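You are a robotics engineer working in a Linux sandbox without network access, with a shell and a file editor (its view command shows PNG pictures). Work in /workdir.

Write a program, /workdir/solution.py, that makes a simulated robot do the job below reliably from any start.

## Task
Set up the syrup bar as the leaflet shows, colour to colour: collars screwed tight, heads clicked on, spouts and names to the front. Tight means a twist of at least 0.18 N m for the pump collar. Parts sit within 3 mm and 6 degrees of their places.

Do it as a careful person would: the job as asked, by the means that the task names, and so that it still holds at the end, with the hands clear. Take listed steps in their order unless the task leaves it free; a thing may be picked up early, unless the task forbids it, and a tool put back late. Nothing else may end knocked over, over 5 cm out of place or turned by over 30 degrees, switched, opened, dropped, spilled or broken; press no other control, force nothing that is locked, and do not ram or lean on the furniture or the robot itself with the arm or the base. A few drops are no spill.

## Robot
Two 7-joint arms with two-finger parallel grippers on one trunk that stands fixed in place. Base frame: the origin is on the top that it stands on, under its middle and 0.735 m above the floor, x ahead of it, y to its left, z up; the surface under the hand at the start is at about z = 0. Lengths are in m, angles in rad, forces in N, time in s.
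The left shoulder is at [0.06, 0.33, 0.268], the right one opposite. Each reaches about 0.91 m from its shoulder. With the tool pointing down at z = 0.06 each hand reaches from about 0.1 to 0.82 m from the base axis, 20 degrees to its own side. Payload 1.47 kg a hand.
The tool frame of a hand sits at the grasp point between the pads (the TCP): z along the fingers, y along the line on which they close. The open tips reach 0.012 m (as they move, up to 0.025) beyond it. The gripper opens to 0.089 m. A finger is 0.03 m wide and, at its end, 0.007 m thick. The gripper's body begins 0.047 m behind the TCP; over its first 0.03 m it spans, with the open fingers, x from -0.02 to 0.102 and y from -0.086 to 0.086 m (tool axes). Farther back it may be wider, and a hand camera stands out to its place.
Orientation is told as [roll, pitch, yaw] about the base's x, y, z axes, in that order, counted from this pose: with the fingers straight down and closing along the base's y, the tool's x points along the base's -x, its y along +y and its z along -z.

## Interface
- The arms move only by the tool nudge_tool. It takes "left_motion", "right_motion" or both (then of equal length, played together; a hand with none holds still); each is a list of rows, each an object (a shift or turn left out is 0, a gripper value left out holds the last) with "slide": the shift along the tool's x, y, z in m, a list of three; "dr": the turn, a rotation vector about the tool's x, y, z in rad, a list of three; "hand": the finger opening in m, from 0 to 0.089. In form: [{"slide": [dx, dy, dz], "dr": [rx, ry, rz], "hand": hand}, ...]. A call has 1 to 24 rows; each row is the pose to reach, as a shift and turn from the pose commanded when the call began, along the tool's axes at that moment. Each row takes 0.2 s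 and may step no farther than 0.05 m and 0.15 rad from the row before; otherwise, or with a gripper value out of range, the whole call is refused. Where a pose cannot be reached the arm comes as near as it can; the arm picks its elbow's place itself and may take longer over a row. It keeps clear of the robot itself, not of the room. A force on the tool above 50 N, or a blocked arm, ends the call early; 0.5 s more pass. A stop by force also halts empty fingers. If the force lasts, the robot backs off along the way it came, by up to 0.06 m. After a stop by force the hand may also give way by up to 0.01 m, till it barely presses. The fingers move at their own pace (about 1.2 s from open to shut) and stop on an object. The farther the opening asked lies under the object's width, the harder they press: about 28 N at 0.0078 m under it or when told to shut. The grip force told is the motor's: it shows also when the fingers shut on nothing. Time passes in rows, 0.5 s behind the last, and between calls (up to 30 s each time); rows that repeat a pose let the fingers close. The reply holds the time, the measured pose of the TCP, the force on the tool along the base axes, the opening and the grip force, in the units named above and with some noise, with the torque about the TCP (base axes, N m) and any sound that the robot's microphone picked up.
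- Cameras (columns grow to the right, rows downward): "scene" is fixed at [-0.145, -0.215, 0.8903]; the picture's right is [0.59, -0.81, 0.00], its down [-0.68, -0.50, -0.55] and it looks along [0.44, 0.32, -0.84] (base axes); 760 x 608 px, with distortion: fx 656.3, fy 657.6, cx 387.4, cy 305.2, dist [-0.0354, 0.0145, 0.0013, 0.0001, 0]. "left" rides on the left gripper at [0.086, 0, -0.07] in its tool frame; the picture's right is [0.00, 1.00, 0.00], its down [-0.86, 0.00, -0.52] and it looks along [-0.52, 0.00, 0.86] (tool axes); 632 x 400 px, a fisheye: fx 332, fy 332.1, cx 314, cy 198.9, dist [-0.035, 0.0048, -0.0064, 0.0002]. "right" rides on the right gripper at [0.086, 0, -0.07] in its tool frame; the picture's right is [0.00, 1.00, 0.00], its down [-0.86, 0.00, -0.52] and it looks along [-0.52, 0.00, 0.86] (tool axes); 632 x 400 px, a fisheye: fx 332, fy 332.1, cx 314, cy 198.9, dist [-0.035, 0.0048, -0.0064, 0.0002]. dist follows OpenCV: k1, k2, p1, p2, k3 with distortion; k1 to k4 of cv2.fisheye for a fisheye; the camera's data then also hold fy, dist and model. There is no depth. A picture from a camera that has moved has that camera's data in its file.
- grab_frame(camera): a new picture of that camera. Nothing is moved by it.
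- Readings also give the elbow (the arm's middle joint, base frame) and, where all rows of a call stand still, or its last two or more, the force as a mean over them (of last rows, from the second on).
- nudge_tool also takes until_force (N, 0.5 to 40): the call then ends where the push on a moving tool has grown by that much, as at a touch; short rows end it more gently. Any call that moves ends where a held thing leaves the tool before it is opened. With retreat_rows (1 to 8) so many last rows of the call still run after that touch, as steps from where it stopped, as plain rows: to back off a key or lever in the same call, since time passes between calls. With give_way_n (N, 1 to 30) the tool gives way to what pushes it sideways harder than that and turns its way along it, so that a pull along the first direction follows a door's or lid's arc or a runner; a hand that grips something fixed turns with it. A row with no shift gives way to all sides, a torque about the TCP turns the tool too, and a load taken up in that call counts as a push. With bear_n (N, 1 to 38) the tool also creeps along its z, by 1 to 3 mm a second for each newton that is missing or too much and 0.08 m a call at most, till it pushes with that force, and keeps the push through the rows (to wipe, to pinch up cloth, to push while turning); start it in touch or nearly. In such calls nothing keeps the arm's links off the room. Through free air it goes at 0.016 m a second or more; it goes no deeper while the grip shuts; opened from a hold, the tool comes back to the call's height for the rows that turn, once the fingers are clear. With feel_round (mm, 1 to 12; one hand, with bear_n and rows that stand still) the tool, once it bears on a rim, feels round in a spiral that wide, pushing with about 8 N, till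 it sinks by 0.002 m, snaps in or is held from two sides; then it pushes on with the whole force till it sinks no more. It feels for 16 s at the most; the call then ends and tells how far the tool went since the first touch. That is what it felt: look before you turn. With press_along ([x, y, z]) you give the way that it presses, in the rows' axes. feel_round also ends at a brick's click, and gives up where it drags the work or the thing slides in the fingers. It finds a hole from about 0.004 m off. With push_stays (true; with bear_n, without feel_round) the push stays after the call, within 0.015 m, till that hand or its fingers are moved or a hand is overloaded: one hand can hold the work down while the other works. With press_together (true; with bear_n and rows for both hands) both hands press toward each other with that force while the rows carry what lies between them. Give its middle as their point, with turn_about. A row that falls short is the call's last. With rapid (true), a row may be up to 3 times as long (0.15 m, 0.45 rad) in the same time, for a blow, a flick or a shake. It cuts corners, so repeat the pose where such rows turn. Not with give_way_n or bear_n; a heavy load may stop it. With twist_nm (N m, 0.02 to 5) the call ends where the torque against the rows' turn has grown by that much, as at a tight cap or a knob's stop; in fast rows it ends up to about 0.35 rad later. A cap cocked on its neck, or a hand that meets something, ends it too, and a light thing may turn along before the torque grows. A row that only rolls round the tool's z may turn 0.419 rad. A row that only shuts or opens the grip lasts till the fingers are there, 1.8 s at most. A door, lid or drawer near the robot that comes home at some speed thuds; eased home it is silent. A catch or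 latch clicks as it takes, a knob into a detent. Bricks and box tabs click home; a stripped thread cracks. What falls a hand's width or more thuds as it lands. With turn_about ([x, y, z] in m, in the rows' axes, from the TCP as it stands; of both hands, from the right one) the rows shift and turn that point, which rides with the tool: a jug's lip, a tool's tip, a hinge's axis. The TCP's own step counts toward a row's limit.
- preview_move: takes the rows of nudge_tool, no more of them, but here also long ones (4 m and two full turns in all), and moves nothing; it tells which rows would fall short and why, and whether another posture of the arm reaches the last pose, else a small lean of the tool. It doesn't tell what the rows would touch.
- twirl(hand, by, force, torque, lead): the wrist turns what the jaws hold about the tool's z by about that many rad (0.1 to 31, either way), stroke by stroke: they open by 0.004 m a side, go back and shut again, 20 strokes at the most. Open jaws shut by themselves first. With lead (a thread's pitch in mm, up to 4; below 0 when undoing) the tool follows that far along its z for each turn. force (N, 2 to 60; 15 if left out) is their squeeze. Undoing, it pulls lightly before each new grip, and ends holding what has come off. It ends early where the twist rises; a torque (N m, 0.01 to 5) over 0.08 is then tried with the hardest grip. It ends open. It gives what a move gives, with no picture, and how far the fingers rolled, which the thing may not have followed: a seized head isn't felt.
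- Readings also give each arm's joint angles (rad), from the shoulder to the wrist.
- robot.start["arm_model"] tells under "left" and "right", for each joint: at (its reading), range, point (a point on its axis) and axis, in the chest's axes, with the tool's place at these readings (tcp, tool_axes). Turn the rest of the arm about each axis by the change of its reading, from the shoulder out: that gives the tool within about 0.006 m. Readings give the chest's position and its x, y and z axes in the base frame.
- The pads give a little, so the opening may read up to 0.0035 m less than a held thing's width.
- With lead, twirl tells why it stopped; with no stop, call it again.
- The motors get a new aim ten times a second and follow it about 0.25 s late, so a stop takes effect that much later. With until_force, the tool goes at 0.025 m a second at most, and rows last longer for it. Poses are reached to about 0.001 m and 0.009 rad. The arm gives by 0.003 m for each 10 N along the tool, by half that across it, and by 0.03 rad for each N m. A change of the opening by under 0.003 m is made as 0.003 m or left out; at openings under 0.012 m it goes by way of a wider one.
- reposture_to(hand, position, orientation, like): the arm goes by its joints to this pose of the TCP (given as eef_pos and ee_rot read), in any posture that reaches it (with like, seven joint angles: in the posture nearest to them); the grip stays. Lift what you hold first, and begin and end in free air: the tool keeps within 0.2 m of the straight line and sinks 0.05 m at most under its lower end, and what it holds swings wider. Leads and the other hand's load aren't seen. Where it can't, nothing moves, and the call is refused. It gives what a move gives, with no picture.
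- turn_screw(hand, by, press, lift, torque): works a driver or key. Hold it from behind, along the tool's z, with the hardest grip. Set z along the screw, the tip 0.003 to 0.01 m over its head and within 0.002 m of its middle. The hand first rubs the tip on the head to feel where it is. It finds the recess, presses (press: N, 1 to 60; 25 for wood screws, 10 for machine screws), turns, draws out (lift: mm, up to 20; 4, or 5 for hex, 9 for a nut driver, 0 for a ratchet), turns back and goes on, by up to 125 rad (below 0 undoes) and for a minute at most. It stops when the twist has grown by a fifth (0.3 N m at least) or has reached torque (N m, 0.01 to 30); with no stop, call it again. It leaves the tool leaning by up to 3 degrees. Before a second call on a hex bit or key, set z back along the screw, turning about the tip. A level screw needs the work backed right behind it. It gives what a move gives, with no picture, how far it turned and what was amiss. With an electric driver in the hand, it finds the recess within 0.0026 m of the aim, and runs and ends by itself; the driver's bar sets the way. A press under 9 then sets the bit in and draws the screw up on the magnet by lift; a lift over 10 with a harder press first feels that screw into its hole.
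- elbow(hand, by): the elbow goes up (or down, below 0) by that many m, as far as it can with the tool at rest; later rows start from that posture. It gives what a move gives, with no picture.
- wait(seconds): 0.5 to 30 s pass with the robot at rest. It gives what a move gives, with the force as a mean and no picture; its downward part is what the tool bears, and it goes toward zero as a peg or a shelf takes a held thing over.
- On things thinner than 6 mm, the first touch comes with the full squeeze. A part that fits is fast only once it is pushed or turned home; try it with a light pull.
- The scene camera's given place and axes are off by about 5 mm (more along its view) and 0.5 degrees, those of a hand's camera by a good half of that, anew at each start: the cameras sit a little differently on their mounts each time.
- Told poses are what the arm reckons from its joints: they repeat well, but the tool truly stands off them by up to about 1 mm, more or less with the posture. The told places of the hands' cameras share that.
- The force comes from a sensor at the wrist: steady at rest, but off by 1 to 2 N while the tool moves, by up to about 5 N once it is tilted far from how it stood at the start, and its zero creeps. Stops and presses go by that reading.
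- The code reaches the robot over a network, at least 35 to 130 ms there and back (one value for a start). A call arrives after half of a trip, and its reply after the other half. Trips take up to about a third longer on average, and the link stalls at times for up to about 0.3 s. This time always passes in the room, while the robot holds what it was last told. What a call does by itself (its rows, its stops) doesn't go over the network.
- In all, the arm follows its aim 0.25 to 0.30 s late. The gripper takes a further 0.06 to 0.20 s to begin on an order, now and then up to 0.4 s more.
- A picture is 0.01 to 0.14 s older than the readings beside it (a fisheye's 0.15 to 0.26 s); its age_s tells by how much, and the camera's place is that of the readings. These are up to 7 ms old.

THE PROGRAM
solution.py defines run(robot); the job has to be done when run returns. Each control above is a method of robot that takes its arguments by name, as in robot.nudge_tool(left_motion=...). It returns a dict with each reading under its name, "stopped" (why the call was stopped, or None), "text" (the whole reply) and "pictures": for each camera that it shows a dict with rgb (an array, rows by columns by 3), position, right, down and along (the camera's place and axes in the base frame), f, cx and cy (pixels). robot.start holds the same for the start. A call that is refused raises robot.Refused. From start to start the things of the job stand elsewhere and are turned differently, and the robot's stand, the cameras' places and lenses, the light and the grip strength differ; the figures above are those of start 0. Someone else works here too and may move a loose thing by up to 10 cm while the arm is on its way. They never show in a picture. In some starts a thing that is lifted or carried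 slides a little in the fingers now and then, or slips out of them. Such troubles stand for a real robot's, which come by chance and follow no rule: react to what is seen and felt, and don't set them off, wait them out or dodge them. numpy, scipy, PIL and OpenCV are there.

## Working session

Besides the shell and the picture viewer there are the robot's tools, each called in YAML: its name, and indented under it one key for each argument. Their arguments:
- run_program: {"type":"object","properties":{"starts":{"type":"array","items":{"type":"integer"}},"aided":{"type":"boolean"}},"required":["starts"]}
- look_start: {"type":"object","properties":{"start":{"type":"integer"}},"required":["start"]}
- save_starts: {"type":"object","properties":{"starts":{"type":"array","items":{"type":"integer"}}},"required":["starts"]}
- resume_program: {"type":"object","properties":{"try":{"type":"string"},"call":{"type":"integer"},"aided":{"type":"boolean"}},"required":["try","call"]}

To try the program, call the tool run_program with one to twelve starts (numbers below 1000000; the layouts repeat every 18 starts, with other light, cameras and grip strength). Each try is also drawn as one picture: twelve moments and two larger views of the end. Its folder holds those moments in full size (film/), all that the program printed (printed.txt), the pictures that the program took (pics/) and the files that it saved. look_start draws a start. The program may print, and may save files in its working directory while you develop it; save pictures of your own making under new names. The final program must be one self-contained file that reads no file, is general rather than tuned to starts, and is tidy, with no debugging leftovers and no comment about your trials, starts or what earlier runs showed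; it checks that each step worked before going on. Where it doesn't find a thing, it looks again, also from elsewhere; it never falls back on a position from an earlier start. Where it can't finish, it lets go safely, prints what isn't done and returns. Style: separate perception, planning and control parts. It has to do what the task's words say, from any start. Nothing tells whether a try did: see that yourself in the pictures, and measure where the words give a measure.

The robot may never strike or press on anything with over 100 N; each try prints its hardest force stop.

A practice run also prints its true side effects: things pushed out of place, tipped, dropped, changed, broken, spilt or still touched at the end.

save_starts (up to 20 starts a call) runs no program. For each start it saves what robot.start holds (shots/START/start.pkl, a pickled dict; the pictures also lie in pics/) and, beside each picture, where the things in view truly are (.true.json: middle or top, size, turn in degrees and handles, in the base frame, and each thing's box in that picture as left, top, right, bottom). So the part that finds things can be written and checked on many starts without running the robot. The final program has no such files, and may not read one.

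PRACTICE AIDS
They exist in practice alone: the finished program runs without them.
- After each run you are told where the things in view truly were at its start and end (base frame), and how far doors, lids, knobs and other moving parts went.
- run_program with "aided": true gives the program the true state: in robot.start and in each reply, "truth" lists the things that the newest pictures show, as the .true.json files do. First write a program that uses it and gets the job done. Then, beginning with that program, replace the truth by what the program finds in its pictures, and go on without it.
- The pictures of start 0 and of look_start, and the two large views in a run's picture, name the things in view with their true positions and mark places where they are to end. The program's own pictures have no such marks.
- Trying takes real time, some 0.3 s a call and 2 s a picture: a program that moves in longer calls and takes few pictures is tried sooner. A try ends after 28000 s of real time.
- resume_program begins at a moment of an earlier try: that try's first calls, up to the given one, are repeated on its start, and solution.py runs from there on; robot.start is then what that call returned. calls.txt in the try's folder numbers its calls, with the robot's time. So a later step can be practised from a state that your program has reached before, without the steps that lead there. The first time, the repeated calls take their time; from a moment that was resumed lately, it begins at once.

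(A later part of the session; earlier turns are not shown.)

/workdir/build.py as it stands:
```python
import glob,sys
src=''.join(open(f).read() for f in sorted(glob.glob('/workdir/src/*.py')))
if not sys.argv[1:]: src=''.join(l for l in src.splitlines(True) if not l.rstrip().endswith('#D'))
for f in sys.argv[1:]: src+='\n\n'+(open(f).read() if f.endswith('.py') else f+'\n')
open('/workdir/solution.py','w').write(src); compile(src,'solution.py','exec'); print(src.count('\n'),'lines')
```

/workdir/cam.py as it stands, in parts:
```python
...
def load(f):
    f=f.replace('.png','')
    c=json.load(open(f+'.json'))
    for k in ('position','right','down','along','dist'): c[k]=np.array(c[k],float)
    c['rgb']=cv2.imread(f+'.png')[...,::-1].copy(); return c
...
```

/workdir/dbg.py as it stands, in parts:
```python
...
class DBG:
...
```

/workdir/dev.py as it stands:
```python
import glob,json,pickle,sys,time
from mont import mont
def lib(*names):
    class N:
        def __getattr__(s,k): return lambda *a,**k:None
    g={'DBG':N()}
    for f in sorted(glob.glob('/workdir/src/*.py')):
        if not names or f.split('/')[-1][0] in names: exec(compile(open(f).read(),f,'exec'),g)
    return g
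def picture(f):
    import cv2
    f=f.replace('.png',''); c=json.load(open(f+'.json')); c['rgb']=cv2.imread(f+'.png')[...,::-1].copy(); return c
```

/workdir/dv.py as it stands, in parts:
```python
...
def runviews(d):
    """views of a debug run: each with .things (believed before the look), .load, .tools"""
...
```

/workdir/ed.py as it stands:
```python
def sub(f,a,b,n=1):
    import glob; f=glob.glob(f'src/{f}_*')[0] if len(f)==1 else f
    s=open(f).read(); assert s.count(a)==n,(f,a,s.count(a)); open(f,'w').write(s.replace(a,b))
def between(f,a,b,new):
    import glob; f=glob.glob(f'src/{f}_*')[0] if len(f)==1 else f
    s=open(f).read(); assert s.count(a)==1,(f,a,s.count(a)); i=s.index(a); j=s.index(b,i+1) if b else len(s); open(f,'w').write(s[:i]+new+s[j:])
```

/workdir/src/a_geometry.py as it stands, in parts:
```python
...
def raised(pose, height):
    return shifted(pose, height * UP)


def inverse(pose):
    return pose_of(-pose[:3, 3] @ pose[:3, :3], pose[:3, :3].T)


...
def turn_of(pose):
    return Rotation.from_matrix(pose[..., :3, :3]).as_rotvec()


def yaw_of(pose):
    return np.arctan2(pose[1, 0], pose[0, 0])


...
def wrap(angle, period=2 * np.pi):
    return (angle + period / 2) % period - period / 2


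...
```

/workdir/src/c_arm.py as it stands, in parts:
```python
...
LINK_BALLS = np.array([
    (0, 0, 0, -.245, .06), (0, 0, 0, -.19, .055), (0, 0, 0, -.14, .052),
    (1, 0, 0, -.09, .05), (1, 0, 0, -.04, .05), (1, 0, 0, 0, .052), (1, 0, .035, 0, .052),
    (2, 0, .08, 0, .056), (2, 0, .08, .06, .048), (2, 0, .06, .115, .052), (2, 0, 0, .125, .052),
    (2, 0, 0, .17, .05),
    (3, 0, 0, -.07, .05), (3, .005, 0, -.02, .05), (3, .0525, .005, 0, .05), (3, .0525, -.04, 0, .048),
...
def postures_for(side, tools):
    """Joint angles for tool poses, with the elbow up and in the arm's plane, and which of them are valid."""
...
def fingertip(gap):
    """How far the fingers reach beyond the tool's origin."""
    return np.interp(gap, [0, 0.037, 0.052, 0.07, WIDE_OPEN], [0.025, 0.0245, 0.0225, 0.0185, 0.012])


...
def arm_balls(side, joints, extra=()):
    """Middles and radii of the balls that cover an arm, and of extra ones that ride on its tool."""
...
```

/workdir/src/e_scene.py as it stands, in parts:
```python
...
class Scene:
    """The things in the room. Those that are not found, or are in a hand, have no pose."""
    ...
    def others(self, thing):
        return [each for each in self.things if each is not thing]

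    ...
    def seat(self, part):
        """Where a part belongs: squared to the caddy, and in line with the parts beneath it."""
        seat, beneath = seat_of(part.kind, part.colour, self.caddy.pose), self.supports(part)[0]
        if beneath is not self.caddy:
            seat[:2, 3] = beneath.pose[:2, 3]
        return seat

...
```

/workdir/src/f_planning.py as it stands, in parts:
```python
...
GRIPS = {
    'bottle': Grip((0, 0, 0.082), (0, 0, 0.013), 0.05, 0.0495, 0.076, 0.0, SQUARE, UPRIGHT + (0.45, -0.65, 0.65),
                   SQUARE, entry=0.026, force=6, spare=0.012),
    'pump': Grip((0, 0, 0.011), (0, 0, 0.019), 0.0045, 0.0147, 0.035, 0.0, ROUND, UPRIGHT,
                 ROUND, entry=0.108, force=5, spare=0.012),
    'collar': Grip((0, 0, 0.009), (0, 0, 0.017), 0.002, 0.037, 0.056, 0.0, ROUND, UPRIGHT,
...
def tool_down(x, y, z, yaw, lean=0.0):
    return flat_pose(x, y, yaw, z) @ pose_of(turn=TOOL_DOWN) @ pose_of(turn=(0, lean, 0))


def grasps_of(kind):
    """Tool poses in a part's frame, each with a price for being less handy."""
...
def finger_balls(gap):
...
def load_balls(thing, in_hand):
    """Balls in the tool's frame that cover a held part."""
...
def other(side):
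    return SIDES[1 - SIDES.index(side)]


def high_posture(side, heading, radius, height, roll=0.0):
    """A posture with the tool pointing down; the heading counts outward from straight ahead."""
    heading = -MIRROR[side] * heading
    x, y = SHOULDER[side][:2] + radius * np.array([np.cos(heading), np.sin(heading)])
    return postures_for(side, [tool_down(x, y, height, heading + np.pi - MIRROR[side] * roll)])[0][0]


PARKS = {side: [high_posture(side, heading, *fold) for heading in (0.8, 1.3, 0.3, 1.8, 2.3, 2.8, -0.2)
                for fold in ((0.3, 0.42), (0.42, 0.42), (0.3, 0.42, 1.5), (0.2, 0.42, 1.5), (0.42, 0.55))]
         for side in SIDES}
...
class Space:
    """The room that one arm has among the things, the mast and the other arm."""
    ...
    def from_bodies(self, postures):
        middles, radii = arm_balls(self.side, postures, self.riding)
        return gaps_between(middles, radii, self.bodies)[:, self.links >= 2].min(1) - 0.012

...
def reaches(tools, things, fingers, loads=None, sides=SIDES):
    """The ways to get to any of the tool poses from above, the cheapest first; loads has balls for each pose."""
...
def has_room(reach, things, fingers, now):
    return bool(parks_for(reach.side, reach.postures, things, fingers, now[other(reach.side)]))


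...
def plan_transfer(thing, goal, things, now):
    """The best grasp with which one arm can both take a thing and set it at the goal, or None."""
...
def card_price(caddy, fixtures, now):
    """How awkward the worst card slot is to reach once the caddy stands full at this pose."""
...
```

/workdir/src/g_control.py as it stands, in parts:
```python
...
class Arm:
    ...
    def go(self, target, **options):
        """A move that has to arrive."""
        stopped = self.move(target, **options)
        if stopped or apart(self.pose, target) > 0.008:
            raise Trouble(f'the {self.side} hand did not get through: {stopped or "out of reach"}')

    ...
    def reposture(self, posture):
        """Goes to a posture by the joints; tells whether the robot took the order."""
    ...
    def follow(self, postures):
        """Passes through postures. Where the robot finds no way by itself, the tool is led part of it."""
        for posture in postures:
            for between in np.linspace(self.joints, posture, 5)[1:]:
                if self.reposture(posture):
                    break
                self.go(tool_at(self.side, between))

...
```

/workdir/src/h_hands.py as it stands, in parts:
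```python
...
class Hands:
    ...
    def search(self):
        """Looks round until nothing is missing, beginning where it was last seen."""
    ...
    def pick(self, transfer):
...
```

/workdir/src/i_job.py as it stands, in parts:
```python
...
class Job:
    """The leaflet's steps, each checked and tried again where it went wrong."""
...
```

View /workdir/v/x.png

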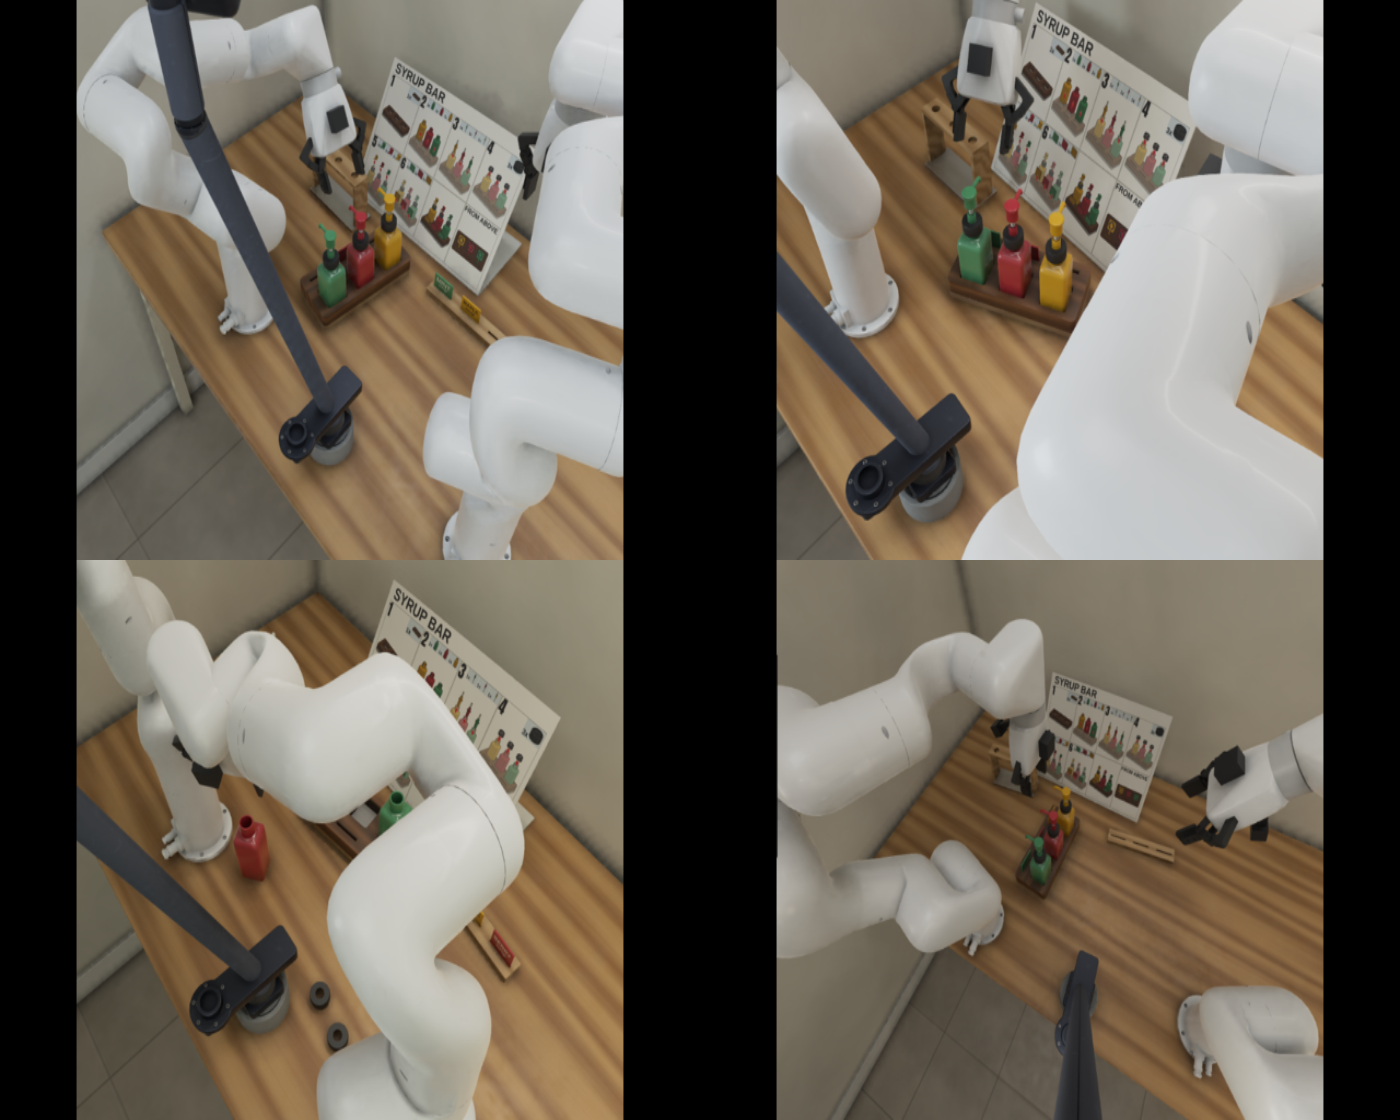

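```bash
cd /workdir; cat > x.py <<'E'
from dv import *
for s in (133,140,126,130,137):
    R=runviews(f'019_start{s}'); r=R[-1]
    S=Scene()
    for r2 in R[14:]:
        for t,(k,c,P) in zip(S.things,r2['things']):
            if P is not None and not (k=='card' and t.pose is not None): t.pose=P
    now=r['q']
    print(s,'caddy',S.caddy.pose[:2,3],np.degrees(yaw_of(S.caddy.pose)),'rack',S.rack.pose[:2,3],'price',card_price(S.caddy.pose,S.fixtures,now),card_price(S.caddy.pose,[t for t in S.fixtures if t is not S.rack],now))
    for c,card in S.parts['card'].items():
        grip=GRIPS['card']; things=S.others(card); fingers=finger_balls(grip.opening); grasps,h=zip(*grasps_of('card')); loads=[load_balls(card,inverse(g)) for g in grasps]
        for nm,pose in (('pick',card.pose),('put',S.seat(card))):
            rr=reaches([pose@g for g in grasps],things,fingers,loads)
            print('  ',c,nm,pose[:2,3],[(x.side[0],grip.leans[x.choice],round(float(x.price),2),has_room(x,things,fingers,now)) for x in rr])
E
python3 x.py
```

```text
133 caddy [0.28 0.19] 168.35044780898392 rack [0.41 0.38] price inf inf
   yellow pick [ 0.4  -0.07] [('l', -0.4, 0.2, True), ('l', -0.47, 0.29, True), ('l', -0.55, 0.39, True), ('l', -0.65, 0.5, True), ('r', -0.4, 0.53, True), ('l', -0.8, 0.62, True), ('r', -0.47, 0.64, True), ('r', -0.55, 0.75, True), ('r', -0.65, 0.83, True), ('r', -0.8, 0.9, True)]
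   yellow put [0.36 0.21] []
   red pick [ 0.39 -0.15] [('l', -0.47, 0.19, True), ('l', -0.4, 0.24, True), ('l', -0.55, 0.26, True), ('l', -0.65, 0.34, True), ('l', -0.8, 0.48, True), ('r', -0.4, 0.94, True), ('r', -0.47, 1.08, True), ('r', -0.8, 1.13, True), ('r', -0.55, 1.18, True), ('r', -0.65, 1.22, True)]
   red put [0.29 0.23] [('l', -0.65, 0.04, True), ('l', -0.8, 0.06, True), ('l', -0.55, 0.18, True), ('l', -0.47, 0.28, True), ('l', -0.4, 1.94, True)]
   green pick [0.4  0.01] [('r', -0.4, 0.28, True), ('r', -0.47, 0.39, True), ('l', -0.4, 0.4, True), ('r', -0.55, 0.49, True), ('l', -0.47, 0.51, True), ('r', -0.65, 0.59, True), ('l', -0.55, 0.61, True), ('r', -0.8, 0.7, True), ('l', -0.65, 0.71, True), ('l', -0.8, 0.8, True)]
   green put [0.21 0.24] []
140 caddy [0.3  0.16] 120.95492682394189 rack [0.36 0.45] price inf inf
   yellow pick [ 0.42 -0.13] [('l', -0.47, 0.19, True), ('l', -0.4, 0.24, True), ('l', -0.55, 0.26, True), ('l', -0.65, 0.34, True), ('l', -0.8, 0.47, True), ('r', -0.4, 1.04, True), ('r', -0.8, 1.15, True), ('r', -0.47, 1.19, True), ('r', -0.55, 1.3, True), ('r', -0.65, 1.33, True)]
   yellow put [0.38 0.11] []
   red pick [ 0.42 -0.21] [('l', -0.55, 0.32, True), ('l', -0.47, 0.36, True), ('l', -0.65, 0.39, True), ('l', -0.4, 0.41, True), ('l', -0.8, 0.49, True), ('r', -0.8, 1.83, True), ('r', -0.4, 1.87, True), ('r', -0.65, 2.01, True), ('r', -0.47, 2.14, True), ('r', -0.55, 2.18, True)]
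   red put [0.34 0.18] [('l', -0.55, 0.0, True), ('l', -0.47, 0.0, True), ('l', -0.65, 0.55, True), ('l', -0.4, 1.46, True)]
   green pick [ 0.42 -0.05] [('l', -0.4, 0.2, True), ('l', -0.47, 0.29, True), ('l', -0.55, 0.39, True), ('l', -0.65, 0.49, True), ('r', -0.4, 0.59, True), ('l', -0.8, 0.62, True), ('r', -0.47, 0.71, True), ('r', -0.55, 0.82, True), ('r', -0.65, 0.9, True), ('r', -0.8, 0.98, True)]
   green put [0.3  0.25] [('l', -0.8, 0.0, True), ('l', -0.65, 0.0, True), ('l', -0.55, 0.0, True), ('l', -0.47, 0.0, True), ('l', -0.4, 1.28, True)]
126 caddy [0.3  0.21] 171.33291552184437 rack [0.49 0.42] price 1.4439375691447953 1.4439375691447953
   yellow pick [ 0.44 -0.09] [('l', -0.4, 0.2, True), ('l', -0.47, 0.2, True), ('l', -0.55, 0.3, True), ('l', -0.65, 0.41, True), ('l', -0.8, 0.54, True), ('r', -0.4, 0.83, True), ('r', -0.47, 0.96, True), ('r', -0.55, 1.07, True), ('r', -0.8, 1.11, True), ('r', -0.65, 1.14, True)]
   yellow put [0.39 0.23] [('l', -0.55, 0.01, True), ('l', -0.65, 0.04, True), ('l', -0.8, 0.1, True), ('l', -0.47, 0.25, True), ('l', -0.4, 1.82, True)]
   red pick [ 0.44 -0.17] [('l', -0.47, 0.29, True), ('l', -0.55, 0.29, True), ('l', -0.4, 0.34, True), ('l', -0.65, 0.37, True), ('l', -0.8, 0.48, True), ('r', -0.8, 1.3, True), ('r', -0.4, 1.45, True), ('r', -0.65, 1.59, True), ('r', -0.47, 1.66, True), ('r', -0.55, 1.78, True)]
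   red put [0.31 0.24] [('l', -0.55, 0.01, True), ('l', -0.47, 0.01, True), ('l', -0.65, 0.02, True), ('l', -0.8, 0.06, True), ('l', -0.4, 1.63, True)]
   green pick [ 0.43 -0.01] [('l', -0.4, 0.28, True), ('l', -0.47, 0.38, True), ('r', -0.4, 0.47, True), ('l', -0.55, 0.48, True), ('r', -0.47, 0.58, True), ('l', -0.65, 0.59, True), ('r', -0.55, 0.69, True), ('l', -0.8, 0.7, True), ('r', -0.65, 0.79, True), ('r', -0.8, 0.89, True)]
   green put [0.23 0.26] [('l', -0.65, 0.94, True), ('l', -0.8, 1.28, True), ('l', -0.55, 2.05, True)]
130 caddy [0.29 0.15] -131.09596107319643 rack [0.41 0.41] price 0.859104483713583 0.859104483713583
   yellow pick [ 0.45 -0.11] [('r', -0.4, 0.39, True), ('r', -0.47, 0.49, True), ('l', -0.47, 0.51, True), ('l', -0.4, 0.54, True), ('r', -0.55, 0.59, True), ('l', -0.55, 0.62, True), ('r', -0.65, 0.69, True), ('l', -0.65, 0.74, True), ('r', -0.8, 0.77, True), ('l', -0.8, 0.88, True)]
   yellow put [0.32 0.24] [('r', -0.47, 0.61, True), ('r', -0.4, 1.98, True)]
   red pick [ 0.43 -0.19] [('l', -0.47, 0.43, True), ('l', -0.55, 0.47, True), ('l', -0.4, 0.54, True), ('l', -0.65, 0.55, True), ('l', -0.8, 0.67, True), ('r', -0.4, 0.69, True), ('r', -0.47, 0.81, True), ('r', -0.55, 0.91, True), ('r', -0.65, 0.97, True), ('r', -0.8, 1.01, True)]
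   red put [0.27 0.18] [('r', -0.47, 0.3, True), ('r', -0.4, 1.77, True)]
   green pick [ 0.47 -0.03] [('r', -0.4, 0.19, True), ('r', -0.47, 0.29, True), ('r', -0.55, 0.38, True), ('r', -0.65, 0.49, True), ('r', -0.8, 0.73, True), ('l', -0.4, 0.75, True), ('l', -0.47, 0.84, True), ('l', -0.55, 0.95, True), ('l', -0.65, 1.05, True), ('l', -0.8, 1.23, True)]
   green put [0.21 0.12] [('r', -0.47, 0.12, True), ('r', -0.55, 0.54, True), ('r', -0.4, 1.47, True)]
137 caddy [0.29 0.14] 173.91358765999297 rack [0.39 0.43] price 2.6163991487590925 2.6163991487590925
   yellow pick [ 0.44 -0.08] [('l', -0.47, 0.12, True), ('l', -0.4, 0.16, True), ('l', -0.55, 0.19, True), ('l', -0.65, 0.28, True), ('l', -0.8, 0.4, True), ('r', -0.8, 1.22, True), ('r', -0.4, 1.29, True), ('r', -0.47, 1.48, True), ('r', -0.65, 1.52, True), ('r', -0.55, 1.61, True)]
   yellow put [0.37 0.17] [('l', -0.47, 0.06, True), ('l', -0.55, 0.13, True), ('l', -0.65, 0.19, True), ('l', -0.8, 0.46, True), ('l', -0.4, 1.31, True)]
   red pick [ 0.45 -0.16] [('l', -0.55, 0.26, True), ('l', -0.47, 0.3, True), ('l', -0.65, 0.33, True), ('l', -0.4, 0.34, True), ('l', -0.8, 0.43, True), ('r', -0.4, 2.22, True), ('r', -0.47, 2.61, True), ('r', -0.55, 2.62, True)]
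   red put [0.3  0.18] [('l', -0.8, 0.28, True), ('l', -0.47, 0.33, True), ('l', -0.65, 0.36, True), ('l', -0.55, 0.36, True), ('l', -0.4, 1.28, True)]
   green pick [ 0.42 -0.  ] [('l', -0.4, 0.13, True), ('l', -0.47, 0.22, True), ('l', -0.55, 0.31, True), ('l', -0.65, 0.41, True), ('l', -0.8, 0.52, True), ('r', -0.4, 0.75, True), ('r', -0.47, 0.88, True), ('r', -0.55, 0.99, True), ('r', -0.65, 1.08, True), ('r', -0.8, 1.1, True)]
   green put [0.22 0.19] [('r', -0.4, 1.58, True)]
```

```bash
cd /workdir; python3 - <<'E'
import cv2
im=cv2.imread('runs/019_start133/film.png'); print(im.shape)
h=im.shape[0]
cv2.imwrite('v/x.png',im[int(h*.55):])
E
cat shots/7/pics/*scene*.true.json | python3 -c "
import json,sys
d=json.load(sys.stdin)
print(type(d)); 
for o in (d if isinstance(d,list) else d['things']): print(json.dumps(o)[:330])" | head -8
```

```text
(1000, 1280, 3)
<class 'dict'>
{"name": "syrup caddy", "centre": [0.232, 0.178, 0.02], "size": [0.256, 0.114, 0.04], "yaw": -172.0, "tilt": 0, "foot_top_z": [0.0, 0.04], "box": [251, 233, 423, 402]}
{"name": "yellow syrup bottle", "centre": [0.068, 0.465, 0.061], "size": [0.05, 0.05, 0.122], "yaw": 132.0, "tilt": 0, "foot_top_z": [0.0, 0.122]}
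{"name": "yellow syrup pump", "centre": [0.403, 0.315, 0.088], "size": [0.026, 0.026, 0.152], "yaw": -94.0, "tilt": 0, "foot_top_z": [0.012, 0.164], "box": [351, 132, 368, 161]}
{"name": "yellow name card", "centre": [0.395, -0.065, 0.028], "size": [0.052, 0.003, 0.046], "yaw": -91.0, "tilt": 0, "foot_top_z": [0.005, 0.051], "box": [528, 326, 563, 364]}
{"name": "red syrup bottle", "centre": [0.277, 0.338, 0.061], "size": [0.05, 0.05, 0.122], "yaw": -45.0, "tilt": 0, "foot_top_z": [0.0, 0.122], "box": [270, 183, 311, 254]}
{"name": "red syrup pump", "centre": [0.412, 0.439, 0.088], "size": [0.026, 0.026, 0.152], "yaw": -94.0, "tilt": 0, "foot_top_z": [0.012, 0.164], "box": [302, 89, 319, 161]}
{"name": "red name card", "centre": [0.395, -0.145, 0.028], "size": [0.052, 0.003, 0.046], "yaw": -91.0, "tilt": 0, "foot_top_z": [0.005, 0.051], "box": [572, 363, 611, 402]}
```

View /workdir/v/x.png

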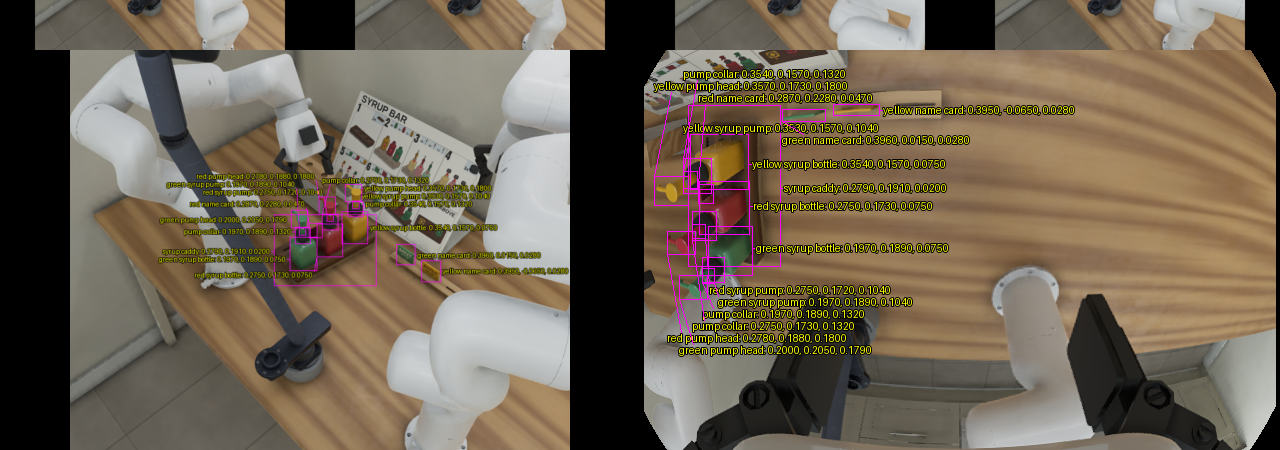

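```bash
cd /workdir; cat > x.py <<'E'
from dv import *
R=runviews('019_start138')
for k,short in ((20,.01),(22,.013),(32,.018)):
    r=R[k]; S=Scene()
    for t,(_,c,P) in zip(S.things,r['things']): t.pose=P
    now=r['q']; b=S.parts['bottle']['red']; T=r['tools']['right']; print(k,now,T[:3,3],'z axis',T[:3,2],'x axis',T[:3,0])
    tr=plan_transfer(b,S.seat(b),S.things,now); print(tr.price,tr.pick.price,(b.pose@tr.grasp)[:3,3],(b.pose@tr.grasp)[:3,2])
    fingers=finger_balls(.076); sp=Space('right',S.others(b),fingers,now['left'])
    h=.122-tr.grasp[2,3]+fingertip(.076)+.015
    for dz in (h+.04,h+short,h,h/2,0):
        q,ok=postures_for('right',[raised(b.pose@tr.grasp,dz)]); m,rad=arm_balls('right',q,fingers); D=cdist(m[0],sp.bodies[:,:3])-rad[:,None]-sp.bodies[:,3]; D[sp.links<2]=9
        i,j=np.unravel_index(D.argmin(),D.shape); print('  ',round(dz,3),D.min().round(4),i,np.vstack([LINK_BALLS,[(9,*f) for f in fingers]])[i]*1000,j,sp.bodies[j]*1000)
grasps,hand=zip(*grasps_of('bottle')); loads=[load_balls(b,inverse(g)) for g in grasps]
for nm,p in(('pick',b.pose),('put',S.seat(b))):
    print(nm,[(x.side[0],x.choice//7,GRIPS['bottle'].leans[x.choice%7],round(float(x.price),2),round(max([Space(x.side,[],fingers,pk).from_bodies(x.postures).min() for pk in PARKS[other(x.side)]]),3).item()) for x in [y._replace(choice=int(y.choice)) for y in reaches([p@g for g in grasps],S.others(b),fingers,loads)]])
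E
python3 x.py; grep -h "would meet\|out of reach, appr" runs/01[2-9]*/log.txt | cut -c1-220 | grep -v "row 6: the arm would meet the other" | head
```

```text
20 {'left': array([-2.67,  0.15, -0.17,  0.86,  0.04,  2.13, -0.02]), 'right': array([ 1.3 ,  0.03,  0.26,  1.77, -0.22,  1.19,  0.95])} [0.11 0.2  0.33] z axis [ 0.19  0.15 -0.97] x axis [0.76 0.61 0.25]
0.6392144711445673 0.07052053684842373 [0.11 0.2  0.09] [ 0.19  0.15 -0.97]
   0.099 0.0266 58 [9000.      0.    -60.    -68.55   20.  ] 5 [ 60. 330. 268.  52.]
   0.069 0.0283 58 [9000.      0.    -60.    -68.55   20.  ] 4 [ 60. 330. 228.  50.]
   0.059 0.0286 58 [9000.      0.    -60.    -68.55   20.  ] 4 [ 60. 330. 228.  50.]
   0.029 0.029 58 [9000.      0.    -60.    -68.55   20.  ] 3 [ 60. 330. 178.  50.]
   0 0.0292 57 [9000.      0.    -57.    -47.55   17.  ] 2 [ 60. 330. 128.  52.]
22 {'left': array([-2.67,  0.15, -0.17,  0.87,  0.04,  2.13, -0.02]), 'right': array([ 1.25,  0.03,  0.31,  1.77, -0.22,  1.19,  0.97])} [0.11 0.2  0.33] z axis [ 0.2   0.15 -0.97] x axis [0.77 0.59 0.25]
0.696190614799007 0.12749668050286342 [0.11 0.2  0.09] [ 0.2   0.15 -0.97]
   0.099 0.0259 58 [9000.      0.    -60.    -68.55   20.  ] 5 [ 60. 330. 268.  52.]
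   0.072 0.0277 58 [9000.      0.    -60.    -68.55   20.  ] 4 [ 60. 330. 228.  50.]
   0.059 0.0279 58 [9000.      0.    -60.    -68.55   20.  ] 4 [ 60. 330. 228.  50.]
   0.029 0.0284 58 [9000.      0.    -60.    -68.55   20.  ] 3 [ 60. 330. 178.  50.]
   0 0.0288 57 [9000.      0.    -57.    -47.55   17.  ] 2 [ 60. 330. 128.  52.]
32 {'left': array([-2.67,  0.15, -0.17,  0.87,  0.04,  2.13, -0.02]), 'right': array([ 1.17,  0.04,  0.4 ,  1.76, -0.23,  1.2 ,  0.98])} [0.11 0.2  0.33] z axis [ 0.2   0.15 -0.97] x axis [0.77 0.59 0.25]
0.9358327342119652 0.3672652346459912 [0.11 0.2  0.09] [ 0.2   0.15 -0.97]
   0.099 0.0241 58 [9000.      0.    -60.    -68.55   20.  ] 5 [ 60. 330. 268.  52.]
   0.077 0.0263 58 [9000.      0.    -60.    -68.55   20.  ] 4 [ 60. 330. 228.  50.]
   0.059 0.0261 58 [9000.      0.    -60.    -68.55   20.  ] 4 [ 60. 330. 228.  50.]
   0.029 0.0266 58 [9000.      0.    -60.    -68.55   20.  ] 3 [ 60. 330. 178.  50.]
   0 0.027 57 [9000.      0.    -57.    -47.55   17.  ] 2 [ 60. 330. 128.  52.]
pick [('l', 1, -0.65, 0.0, 0.086), ('r', 3, 0.45, 0.04, 0.017), ('r', 2, 0.45, 0.05, 0.021), ('l', 1, -0.45, 0.14, 0.096), ('r', 0, -0.45, 0.24, 0.021), ('r', 1, -0.45, 0.3, 0.055), ('l', 0, -0.65, 0.33, 0.017), ('r', 2, 0.25, 0.37, 0.013), ('r', 0, -0.65, 0.46, 0.017), ('r', 1, -0.65, 0.53, 0.056), ('r', 1, -0.25, 0.54, 0.044), ('r', 2, 0.65, 0.57, 0.017), ('r', 3, 0.65, 0.6, 0.041), ('l', 1, -0.25, 0.75, 0.106), ('r', 0, -0.25, 0.76, 0.013), ('r', 1, 0, 0.88, 0.017), ('l', 0, -0.45, 1.0, 0.061), ('l', 2, 0.65, 1.88, 0.017), ('r', 2, 0, 1.97, 0.002), ('l', 2, 0.45, 2.01, 0.061), ('r', 0, 0, 2.55, 0.002)]
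put [('l', 2, -0.25, 0.0, 0.179), ('l', 2, 0, 0.0, 0.175), ('l', 2, 0.25, 0.01, 0.172), ('r', 0, 0.45, 0.03, 0.187), ('r', 0, 0.25, 0.07, 0.19), ('l', 2, 0.45, 0.08, 0.17), ('r', 0, 0, 0.19, 0.189), ('r', 0, -0.25, 0.35, 0.181), ('l', 2, -0.45, 0.37, 0.182), ('l', 0, -0.25, 0.44, 0.172), ('r', 2, -0.25, 0.57, 0.19), ('r', 2, -0.45, 0.68, 0.187), ('l', 3, 0, 0.69, 0.175), ('l', 0, 0, 0.7, 0.175), ('l', 0, -0.45, 0.7, 0.17), ('r', 3, 0, 0.88, 0.189), ('r', 2, 0, 0.91, 0.189), ('r', 0, -0.45, 0.93, 0.17), ('l', 0, 0.25, 1.17, 0.179), ('l', 1, 0, 1.27, 0.175), ('l', 3, 0.25, 1.32, 0.178), ('l', 3, -0.25, 1.35, 0.172), ('r', 2, 0.25, 1.38, 0.181), ('r', 3, 0.25, 1.39, 0.196), ('l', 2, -0.65, 1.44, 0.185), ('r', 1, 0, 1.45, 0.189), ('l', 0, 0.45, 1.48, 0.182), ('l', 1, -0.25, 1.66, 0.165), ('r', 3, -0.25, 1.68, 0.181), ('r', 2, 0.45, 1.7, 0.17), ('r', 3, 0.45, 1.76, 0.179), ('r', 1, -0.25, 1.77, 0.165), ('l', 3, -0.45, 1.77, 0.171), ('l', 3, 0.45, 1.81, 0.18), ('l', 3, -0.65, 1.86, 0.17), ('r', 2, -0.65, 1.88, 0.184), ('l', 1, -0.45, 1.93, 0.147), ('r', 1, -0.45, 1.95, 0.147), ('l', 0, -0.65, 1.96, 0.17), ('r', 1, -0.65, 2.08, 0.133), ('l', 1, -0.65, 2.11, 0.133), ('r', 3, 0.65, 2.16, 0.157), ('r', 3, -0.45, 2.24, 0.175), ('l', 3, 0.65, 2.31, 0.159), ('l', 1, 0.25, 2.39, 0.172), ('r', 1, 0.25, 2.55, 0.181), ('l', 1, 0.45, 3.12, 0.171), ('r', 1, 0.45, 3.27, 0.175), ('l', 1, 0.65, 3.44, 0.17)]
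```

```bash
cd /workdir; cat > exp2.py <<'E'
def run(robot):
    job=Job(robot); DBG.job=job; H=job.hands; L,Rr=H.arms['left'],H.arms['right']; out=[]
    for a in (L,Rr): a.go(raised(a.pose,max(.4-a.pose[2,3],.01)))
    L.follow([high_posture('left',0,.3,.42),high_posture('left',.8,.3,.42),high_posture('left',1.6,.2,.42,1.5),high_posture('left',2.3,.2,.42,1.5)])
    t0=time.time()
    for name,c,dirn in (('other',(.06,.33),-.9),('mast',(0,0),0.),('own',(.06,-.33),.6)):
        d=np.array([np.cos(dirn),np.sin(dirn)]); p=np.add(c,.28*d)
        for roll in (0,-.8,-1.6,-2.4,-2.8,-1.2,.8,1.6,2.4,1.2):
            hd=np.arctan2(*(p-(.06,-.33))[::-1]); yaw=hd+np.pi-roll
            q,ok=postures_for('right',[tool_down(*p,.36,yaw)]); Rr.follow(q)
            for lean in (0,-.45,.45):
                for z in (.04,.1,.2):
                    ds=np.arange(.28,.05,-.01); rows=[]
                    for s in ds:
                        ch=inverse(Rr.pose)@tool_down(*np.add(c,s*d),z,yaw,lean); rows.append(dict(slide=ch[:3,3].tolist(),dr=turn_of(ch).tolist()))
                    try: r=robot.preview_move(right_motion=rows); txt=r['text']
                    except robot.Refused as e: txt='REF '+str(e)
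                    out.append((name,c,d,yaw,lean,z,ds,L.joints,txt))
            pickle.dump(out,open('prev.pkl','wb'))
    print(len(out),time.time()-t0,out[0][-1][:600])
E
python3 build.py dbg.py exp2.py
```

```text
1952 lines
```

run_program:
  starts: [0]
  aided: true

```text
start 0: the program crashed; ended at 19 s after 14 calls; force stops 0; side effects: none; picture: runs/020_start0/film.png
truly, at the start (base frame, m): syrup caddy middle [0.276, 0.207, 0.02], turned 170.0 degrees; yellow syrup bottle middle [0.182, 0.338, 0.061], turned 73.0 degrees; yellow syrup pump middle [0.493, 0.362, 0.088], turned -88.0 degrees; yellow name card middle [0.436, -0.086, 0.028], turned -86.0 degrees; red syrup bottle middle [0.255, 0.513, 0.061], turned 59.0 degrees; red syrup pump middle [0.489, 0.486, 0.088], turned -88.0 degrees; red name card middle [0.441, -0.166, 0.028], turned -86.0 degrees; green syrup bottle middle [0.32, 0.335, 0.061], turned 160.0 degrees; green syrup pump middle [0.491, 0.424, 0.088], turned -88.0 degrees; green name card middle [0.431, -0.006, 0.028], turned -86.0 degrees; pump collar middle [0.238, 0.072, 0.009], turned -92.0 degrees; yellow pump head middle [0.338, -0.161, 0.012], turned -68.0 degrees; pump collar middle [0.173, -0.076, 0.009], turned 101.0 degrees; red pump head middle [0.354, 0.066, 0.012], turned 37.0 degrees; pump collar middle [0.205, -0.183, 0.009], turned -81.0 degrees; green pump head middle [0.314, -0.033, 0.012], turned -76.0 degrees
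truly, at the end (base frame, m): syrup caddy middle [0.276, 0.207, 0.02], turned 170.0 degrees; yellow syrup bottle middle [0.182, 0.338, 0.061], turned 73.0 degrees; yellow syrup pump middle [0.493, 0.362, 0.088], turned -88.0 degrees; yellow name card middle [0.436, -0.086, 0.028], turned -86.0 degrees; red syrup bottle middle [0.255, 0.513, 0.061], turned 59.0 degrees; red syrup pump middle [0.489, 0.486, 0.088], turned -88.0 degrees; red name card middle [0.441, -0.166, 0.028], turned -86.0 degrees; green syrup bottle middle [0.32, 0.335, 0.061], turned 160.0 degrees; green syrup pump middle [0.491, 0.424, 0.088], turned -88.0 degrees; green name card middle [0.431, -0.006, 0.028], turned -86.0 degrees; pump collar middle [0.238, 0.072, 0.009], turned -92.0 degrees; yellow pump head middle [0.338, -0.161, 0.012], turned -68.0 degrees; pump collar middle [0.173, -0.076, 0.009], turned 101.0 degrees; red pump head middle [0.354, 0.066, 0.012], turned 37.0 degrees; pump collar middle [0.205, -0.183, 0.009], turned -81.0 degrees; green pump head middle [0.314, -0.033, 0.012], turned -76.0 degrees
Traceback (most recent call last):
  File "solution.py", line 1942, in run
    q,ok=postures_for('right',[tool_down(*p,.36,yaw)]); Rr.follow(q)
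                                                        ~~~~~~~~~^^^
  File "solution.py", line 1331, in follow
    self.go(tool_at(self.side, between))
    ~~~~~~~^^^^^^^^^^^^^^^^^^^^^^^^^^^^^
  File "solution.py", line 1300, in go
    raise Trouble(f'the {self.side} hand did not get through: {stopped or "out of reach"}')
<run_path>.Trouble: the right hand did not get through: out of reach
```

```bash
cd /workdir; cat runs/020_start0/log.txt | cut -c1-250; cat runs/020_start0/calls.txt; ls runs/020_start0
```

```text
   12 p-1  REFUSED right [ 1.077 -0.529 -0.4    1.988 -0.199  1.646 -2.431] [ 1.19 -0.01  0.    1.67  0.    1.48  0.  ]
   14 p-1  REFUSED right [ 1.012 -0.386 -0.232  1.909 -0.119  1.599 -1.85 ] [ 1.19 -0.01  0.    1.67  0.    1.48  0.  ]
   16 p-1  REFUSED right [ 0.981 -0.26  -0.073  1.827 -0.068  1.564 -1.25 ] [ 1.19 -0.01  0.    1.67  0.    1.48  0.  ]
   17 p-1  REFUSED right [ 0.986 -0.138  0.065  1.752 -0.028  1.52  -0.621] [ 1.19 -0.01  0.    1.67  0.    1.48  0.  ]
   19 p-1     reply None {'right hand out of reach, approached as far as the arm can': 'row 4 (row 4: the arm would meet the other arm; short by 0.009 m and 0.052 rad)'}
1 1.4 s nudge_tool
2 2.6 s nudge_tool
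3 6.3 s reposture_to
4 8.1 s reposture_to
5 10.6 s reposture_to
6 12.1 s reposture_to
7 13.8 s nudge_tool
8 15.5 s nudge_tool
9 17.2 s nudge_tool
10 18.7 s nudge_tool
calls.txt
film
film.png
log.txt
pics
printed.txt
solution.py
```

```bash
cd /workdir; python3 - <<'E'
from ed import *
sub('exp2.py',"high_posture('left',1.6,.2,.42,1.5),high_posture('left',2.3,.2,.42,1.5)","high_posture('left',1.6,.2,.42,1.5),high_posture('left',2.3,.2,.42,1.5),high_posture('left',2.8,.42,.42)")
sub('exp2.py',"Rr.follow(q)\n","ok=Rr.reposture(q[0])\n            if not ok: continue\n")
E
python3 build.py dbg.py exp2.py
```

```text
1953 lines
```

run_program:
  starts: [0]
  aided: true

```text
start 0: the program ran to its end; ended at 95 s after 307 calls; force stops 0; side effects: none; picture: runs/021_start0/film.png
truly, at the start (base frame, m): syrup caddy middle [0.276, 0.207, 0.02], turned 170.0 degrees; yellow syrup bottle middle [0.182, 0.338, 0.061], turned 73.0 degrees; yellow syrup pump middle [0.493, 0.362, 0.088], turned -88.0 degrees; yellow name card middle [0.436, -0.086, 0.028], turned -86.0 degrees; red syrup bottle middle [0.255, 0.513, 0.061], turned 59.0 degrees; red syrup pump middle [0.489, 0.486, 0.088], turned -88.0 degrees; red name card middle [0.441, -0.166, 0.028], turned -86.0 degrees; green syrup bottle middle [0.32, 0.335, 0.061], turned 160.0 degrees; green syrup pump middle [0.491, 0.424, 0.088], turned -88.0 degrees; green name card middle [0.431, -0.006, 0.028], turned -86.0 degrees; pump collar middle [0.238, 0.072, 0.009], turned -92.0 degrees; yellow pump head middle [0.338, -0.161, 0.012], turned -68.0 degrees; pump collar middle [0.173, -0.076, 0.009], turned 101.0 degrees; red pump head middle [0.354, 0.066, 0.012], turned 37.0 degrees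; pump collar middle [0.205, -0.183, 0.009], turned -81.0 degrees; green pump head middle [0.314, -0.033, 0.012], turned -76.0 degrees
truly, at the end (base frame, m): syrup caddy middle [0.276, 0.207, 0.02], turned 170.0 degrees; yellow syrup bottle middle [0.182, 0.338, 0.061], turned 73.0 degrees; yellow syrup pump middle [0.493, 0.362, 0.088], turned -88.0 degrees; yellow name card middle [0.436, -0.086, 0.028], turned -86.0 degrees; red syrup bottle middle [0.255, 0.513, 0.061], turned 59.0 degrees; red syrup pump middle [0.489, 0.486, 0.088], turned -88.0 degrees; red name card middle [0.441, -0.166, 0.028], turned -86.0 degrees; green syrup bottle middle [0.32, 0.335, 0.061], turned 160.0 degrees; green syrup pump middle [0.491, 0.424, 0.088], turned -88.0 degrees; green name card middle [0.431, -0.006, 0.028], turned -86.0 degrees; pump collar middle [0.238, 0.072, 0.009], turned -92.0 degrees; yellow pump head middle [0.338, -0.161, 0.012], turned -68.0 degrees; pump collar middle [0.173, -0.076, 0.009], turned 101.0 degrees; red pump head middle [0.354, 0.066, 0.012], turned 37.0 degrees; pump collar middle [0.205, -0.183, 0.009], turned -81.0 degrees; green pump head middle [0.314, -0.033, 0.012], turned -76.0 degrees
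270 251.84123945236206 right hand would fall short: row 17, 18, 19, 20, 21, 22, 23, 24 (row 17: the arm would meet the robot's body; short by 0.012 m and 0.0 rad; no clear posture reaches the last pose from here)
```

```bash
cd /workdir; cat > x.py <<'E'
from dv import *
import re
out=pickle.load(open('runs/021_start0/prev.pkl','rb')); fingers=finger_balls(.089); AB=np.vstack([LINK_BALLS,[(9,*f) for f in fingers]]); res={}
for name,c,d,yaw,lean,z,ds,lq,txt in out:
    m=re.search(r'\(row (\d+): (.*?); short by ([\d.]+) m and ([\d.]+)',txt)
    if not m: print(name,txt[:100]); continue
    k=int(m[1])-1; s=ds[k]+float(m[3]); T=tool_down(*np.add(c,s*d),z,yaw,lean)
    q,ok=postures_for('right',[T]); sp=Space('right',[],fingers,lq); mid,rad=arm_balls('right',q,fingers)
    B=sp.bodies if name!='own' else np.column_stack([mid[0],rad])[sp.links<=2]
    D=cdist(mid[0],B[:,:3])-rad[:,None]-B[:,3]; D[sp.links<(2 if name!='own' else 5)]=9; i,j=np.unravel_index(D.argmin(),D.shape)
    ang=np.degrees(wrap(np.arctan2(T[1,0],T[0,0])-np.arctan2(-d[1],-d[0])))
    res.setdefault((name,round(ang)),[]).append(f"{s*1000:.0f}/{D.min()*1000:.0f}{'' if 'meet' in m[2] else '*'}{'!' if k==0 else ''}{'' if ok[0] else '?'}L{int(AB[i,0])}")
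for k in sorted(res): print(k,' '.join(f'{x:11s}' for x in res[k]))
print({re.search(r'\(row (\d+): (.*?);',o[-1])[2] for o in out if '(row' in o[-1]})
E
python3 x.py
```

```text
mast every row is in reach
mast every row is in reach
mast every row is in reach
mast every row is in reach
mast every row is in reach
mast every row is in reach
mast every row is in reach
mast every row is in reach
mast every row is in reach
mast every row is in reach
mast every row is in reach
mast every row is in reach
mast every row is in reach
mast every row is in reach
mast every row is in reach
mast every row is in reach
mast every row is in reach
mast every row is in reach
mast every row is in reach
mast every row is in reach
mast every row is in reach
mast every row is in reach
mast every row is in reach
mast every row is in reach
('mast', -170) 70/-15L8    55/-8L8     61/-3L8     121/-22L8   104/-14L6   80/-16L6   
('mast', -124) 104/-15L9   81/-14L9    106/-3L9    77/-10L9    115/-30L9   85/-14L9    60/-16L9   
('mast', -78) 114/-27L9   88/-22L9    59/-6L9     119/-33L9   92/-25L9    66/-7L9     114/-14L9   86/-20L9   
('mast', -55) 103/-15L9   80/-13L9    114/-29L9   82/-14L9    56/-18L9    105/-2L9    76/-9L9    
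('mast', -32) 82/-10L8    103/-23L8   82/-6L6     65/-4L6     88/6L9     
('mast', 14) 115/-9L8    100/-13L8   74/-9L8     161/-33L8   126/-18L8   101/-15L8   69/-8L8     54/-9L8    
('mast', 37) 88/-9L8     61/1L9      104/-24L8   77/-5L8     92/6L9      54/2L8     
('mast', 99) 114/-29L9   87/-21?L9   61/-6?L9    114/-16L9   86/-21L9    116/-32?L9  90/-26?L9   64/-5?L9   
('mast', 145) 84/-10L8    55/-1L8     89/4L9      96/-28L8    77/-9L6    
('mast', 168) 71/-14L8    55/-8L8     64/-0L8     121/-22L8   104/-12L6   81/-13L6   
('other', -152) 118/8L8     122/12L6    132/10L6    115/25L9    102/20L9    101/24L9    200/16L6    188/12L6    191/-2L6   
('other', -129) 138/25L9    127/16L9    121/-0L6    131/24L9    121/21L9    119/24L9    160/19L9    163/24L9    160/18L9   
('other', -106) 154/21L9    149/17L9    156/22L9    145/27L9    131/19L9    126/14L9    162/19L9    156/15L9    170/26L9   
('other', -60) 132/11L9    130/10L9    147/24L9    159/15L9    154/12L9    170/25L9    129/18L9    117/13L9    120/21L9   
('other', -14) 175/14L8    176/17L8    180/20L8    219/14L6    209/3L6     226/-2L6    128/13L8    127/11L8    129/22L8   
('other', 9) 173/10L8    176/15L8    185/23L8    228/19L6    211/4L6     226/-1L6    128/13L8    128/12L8    128/21L8   
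('other', 32) 145/4L8     139/2L8     159/18L8    194/16L6    183/14L6    185/0L6     118/9L8     118/8L8     124/23L8   
('other', 78) 155/20L9    151/17L9    160/24L9    160/19L9    154/15L9    169/27L9    149/27L9    138/21L9    129/12L9   
('other', 100) 151/16L9    149/15L9    165/28L9    138/15L9    133/15L9    149/27L9    164/24L9    158/20L9    165/24L9   
('other', 163) 122/10L8    126/15L6    134/12L6    87/10L9     85/15L9     90/24L9     213/12L6    204/2L6     223/-2L6   
('own', -180) 171/-0*?L6  138/3*?L6   125/18L8    90/24*?L8   84/22L8     76/16L8     228/-47?L5  275/5?L6    181/24*?L6 
('own', -134) 172/1*?L6   139/4*?L6   130/11L9    124/20L9    111/15L9    115/23L9    229/-28*?L5 221/2*?L6   150/-40L9  
('own', -111) 172/1*?L6   141/5*?L6   146/13L9    135/22*?L9  128/21L9    129/23L9    186/-7?L5   165/8*?L6   157/-3L9   
('own', -88) 172/1*?L6   155/15?L6   158/20L9    156/15?L6   149/18?L9   150/16L9    170/26?L5   153/25?L9   154/21L9   
('own', -42) 172/1*?L6   140/5*?L6   129/-13L8   236/18?L6   228/1*?L6   154/18L9    129/26?L8   117/13L8    114/5L8    
('own', -20) 172/1*?L6   171/16?L8   164/5L8     221/-31?L6  278/14?L6   181/5?L8    128/14?L8   128/13?L8   114/9?L8   
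('own', 42) 190/19*?L6  156/15*?L6  135/14L8    235/-29*?L5 229/2*?L5   150/-43L9   124/21?L8   114/11L8    114/20L8   
('own', 88) 172/1*?L6   156/15?L6   158/20L9    176/24?L5   156/24?L9   155/17L9    155/20?L6   146/18?L9   145/14L9   
('own', 111) 172/1*?L6   149/10?L6   154/23L9    141/28?L9   131/24L9    129/23L9    190/10?L6   162/5?L6    166/21L9   
('own', 134) 172/1*?L6   140/5*?L6   121/15L9    131/27L9    120/23L9    116/24L9    234/19?L6   225/4*?L6   158/19L9   
{'the arm would meet the other arm', 'joint 4, 7 at its end (1 is at the shoulder)', 'joint 4 at its end (1 is at the shoulder)', "the arm would meet the robot's body", 'joint 2, 4 at its end (1 is at the shoulder)'}
```

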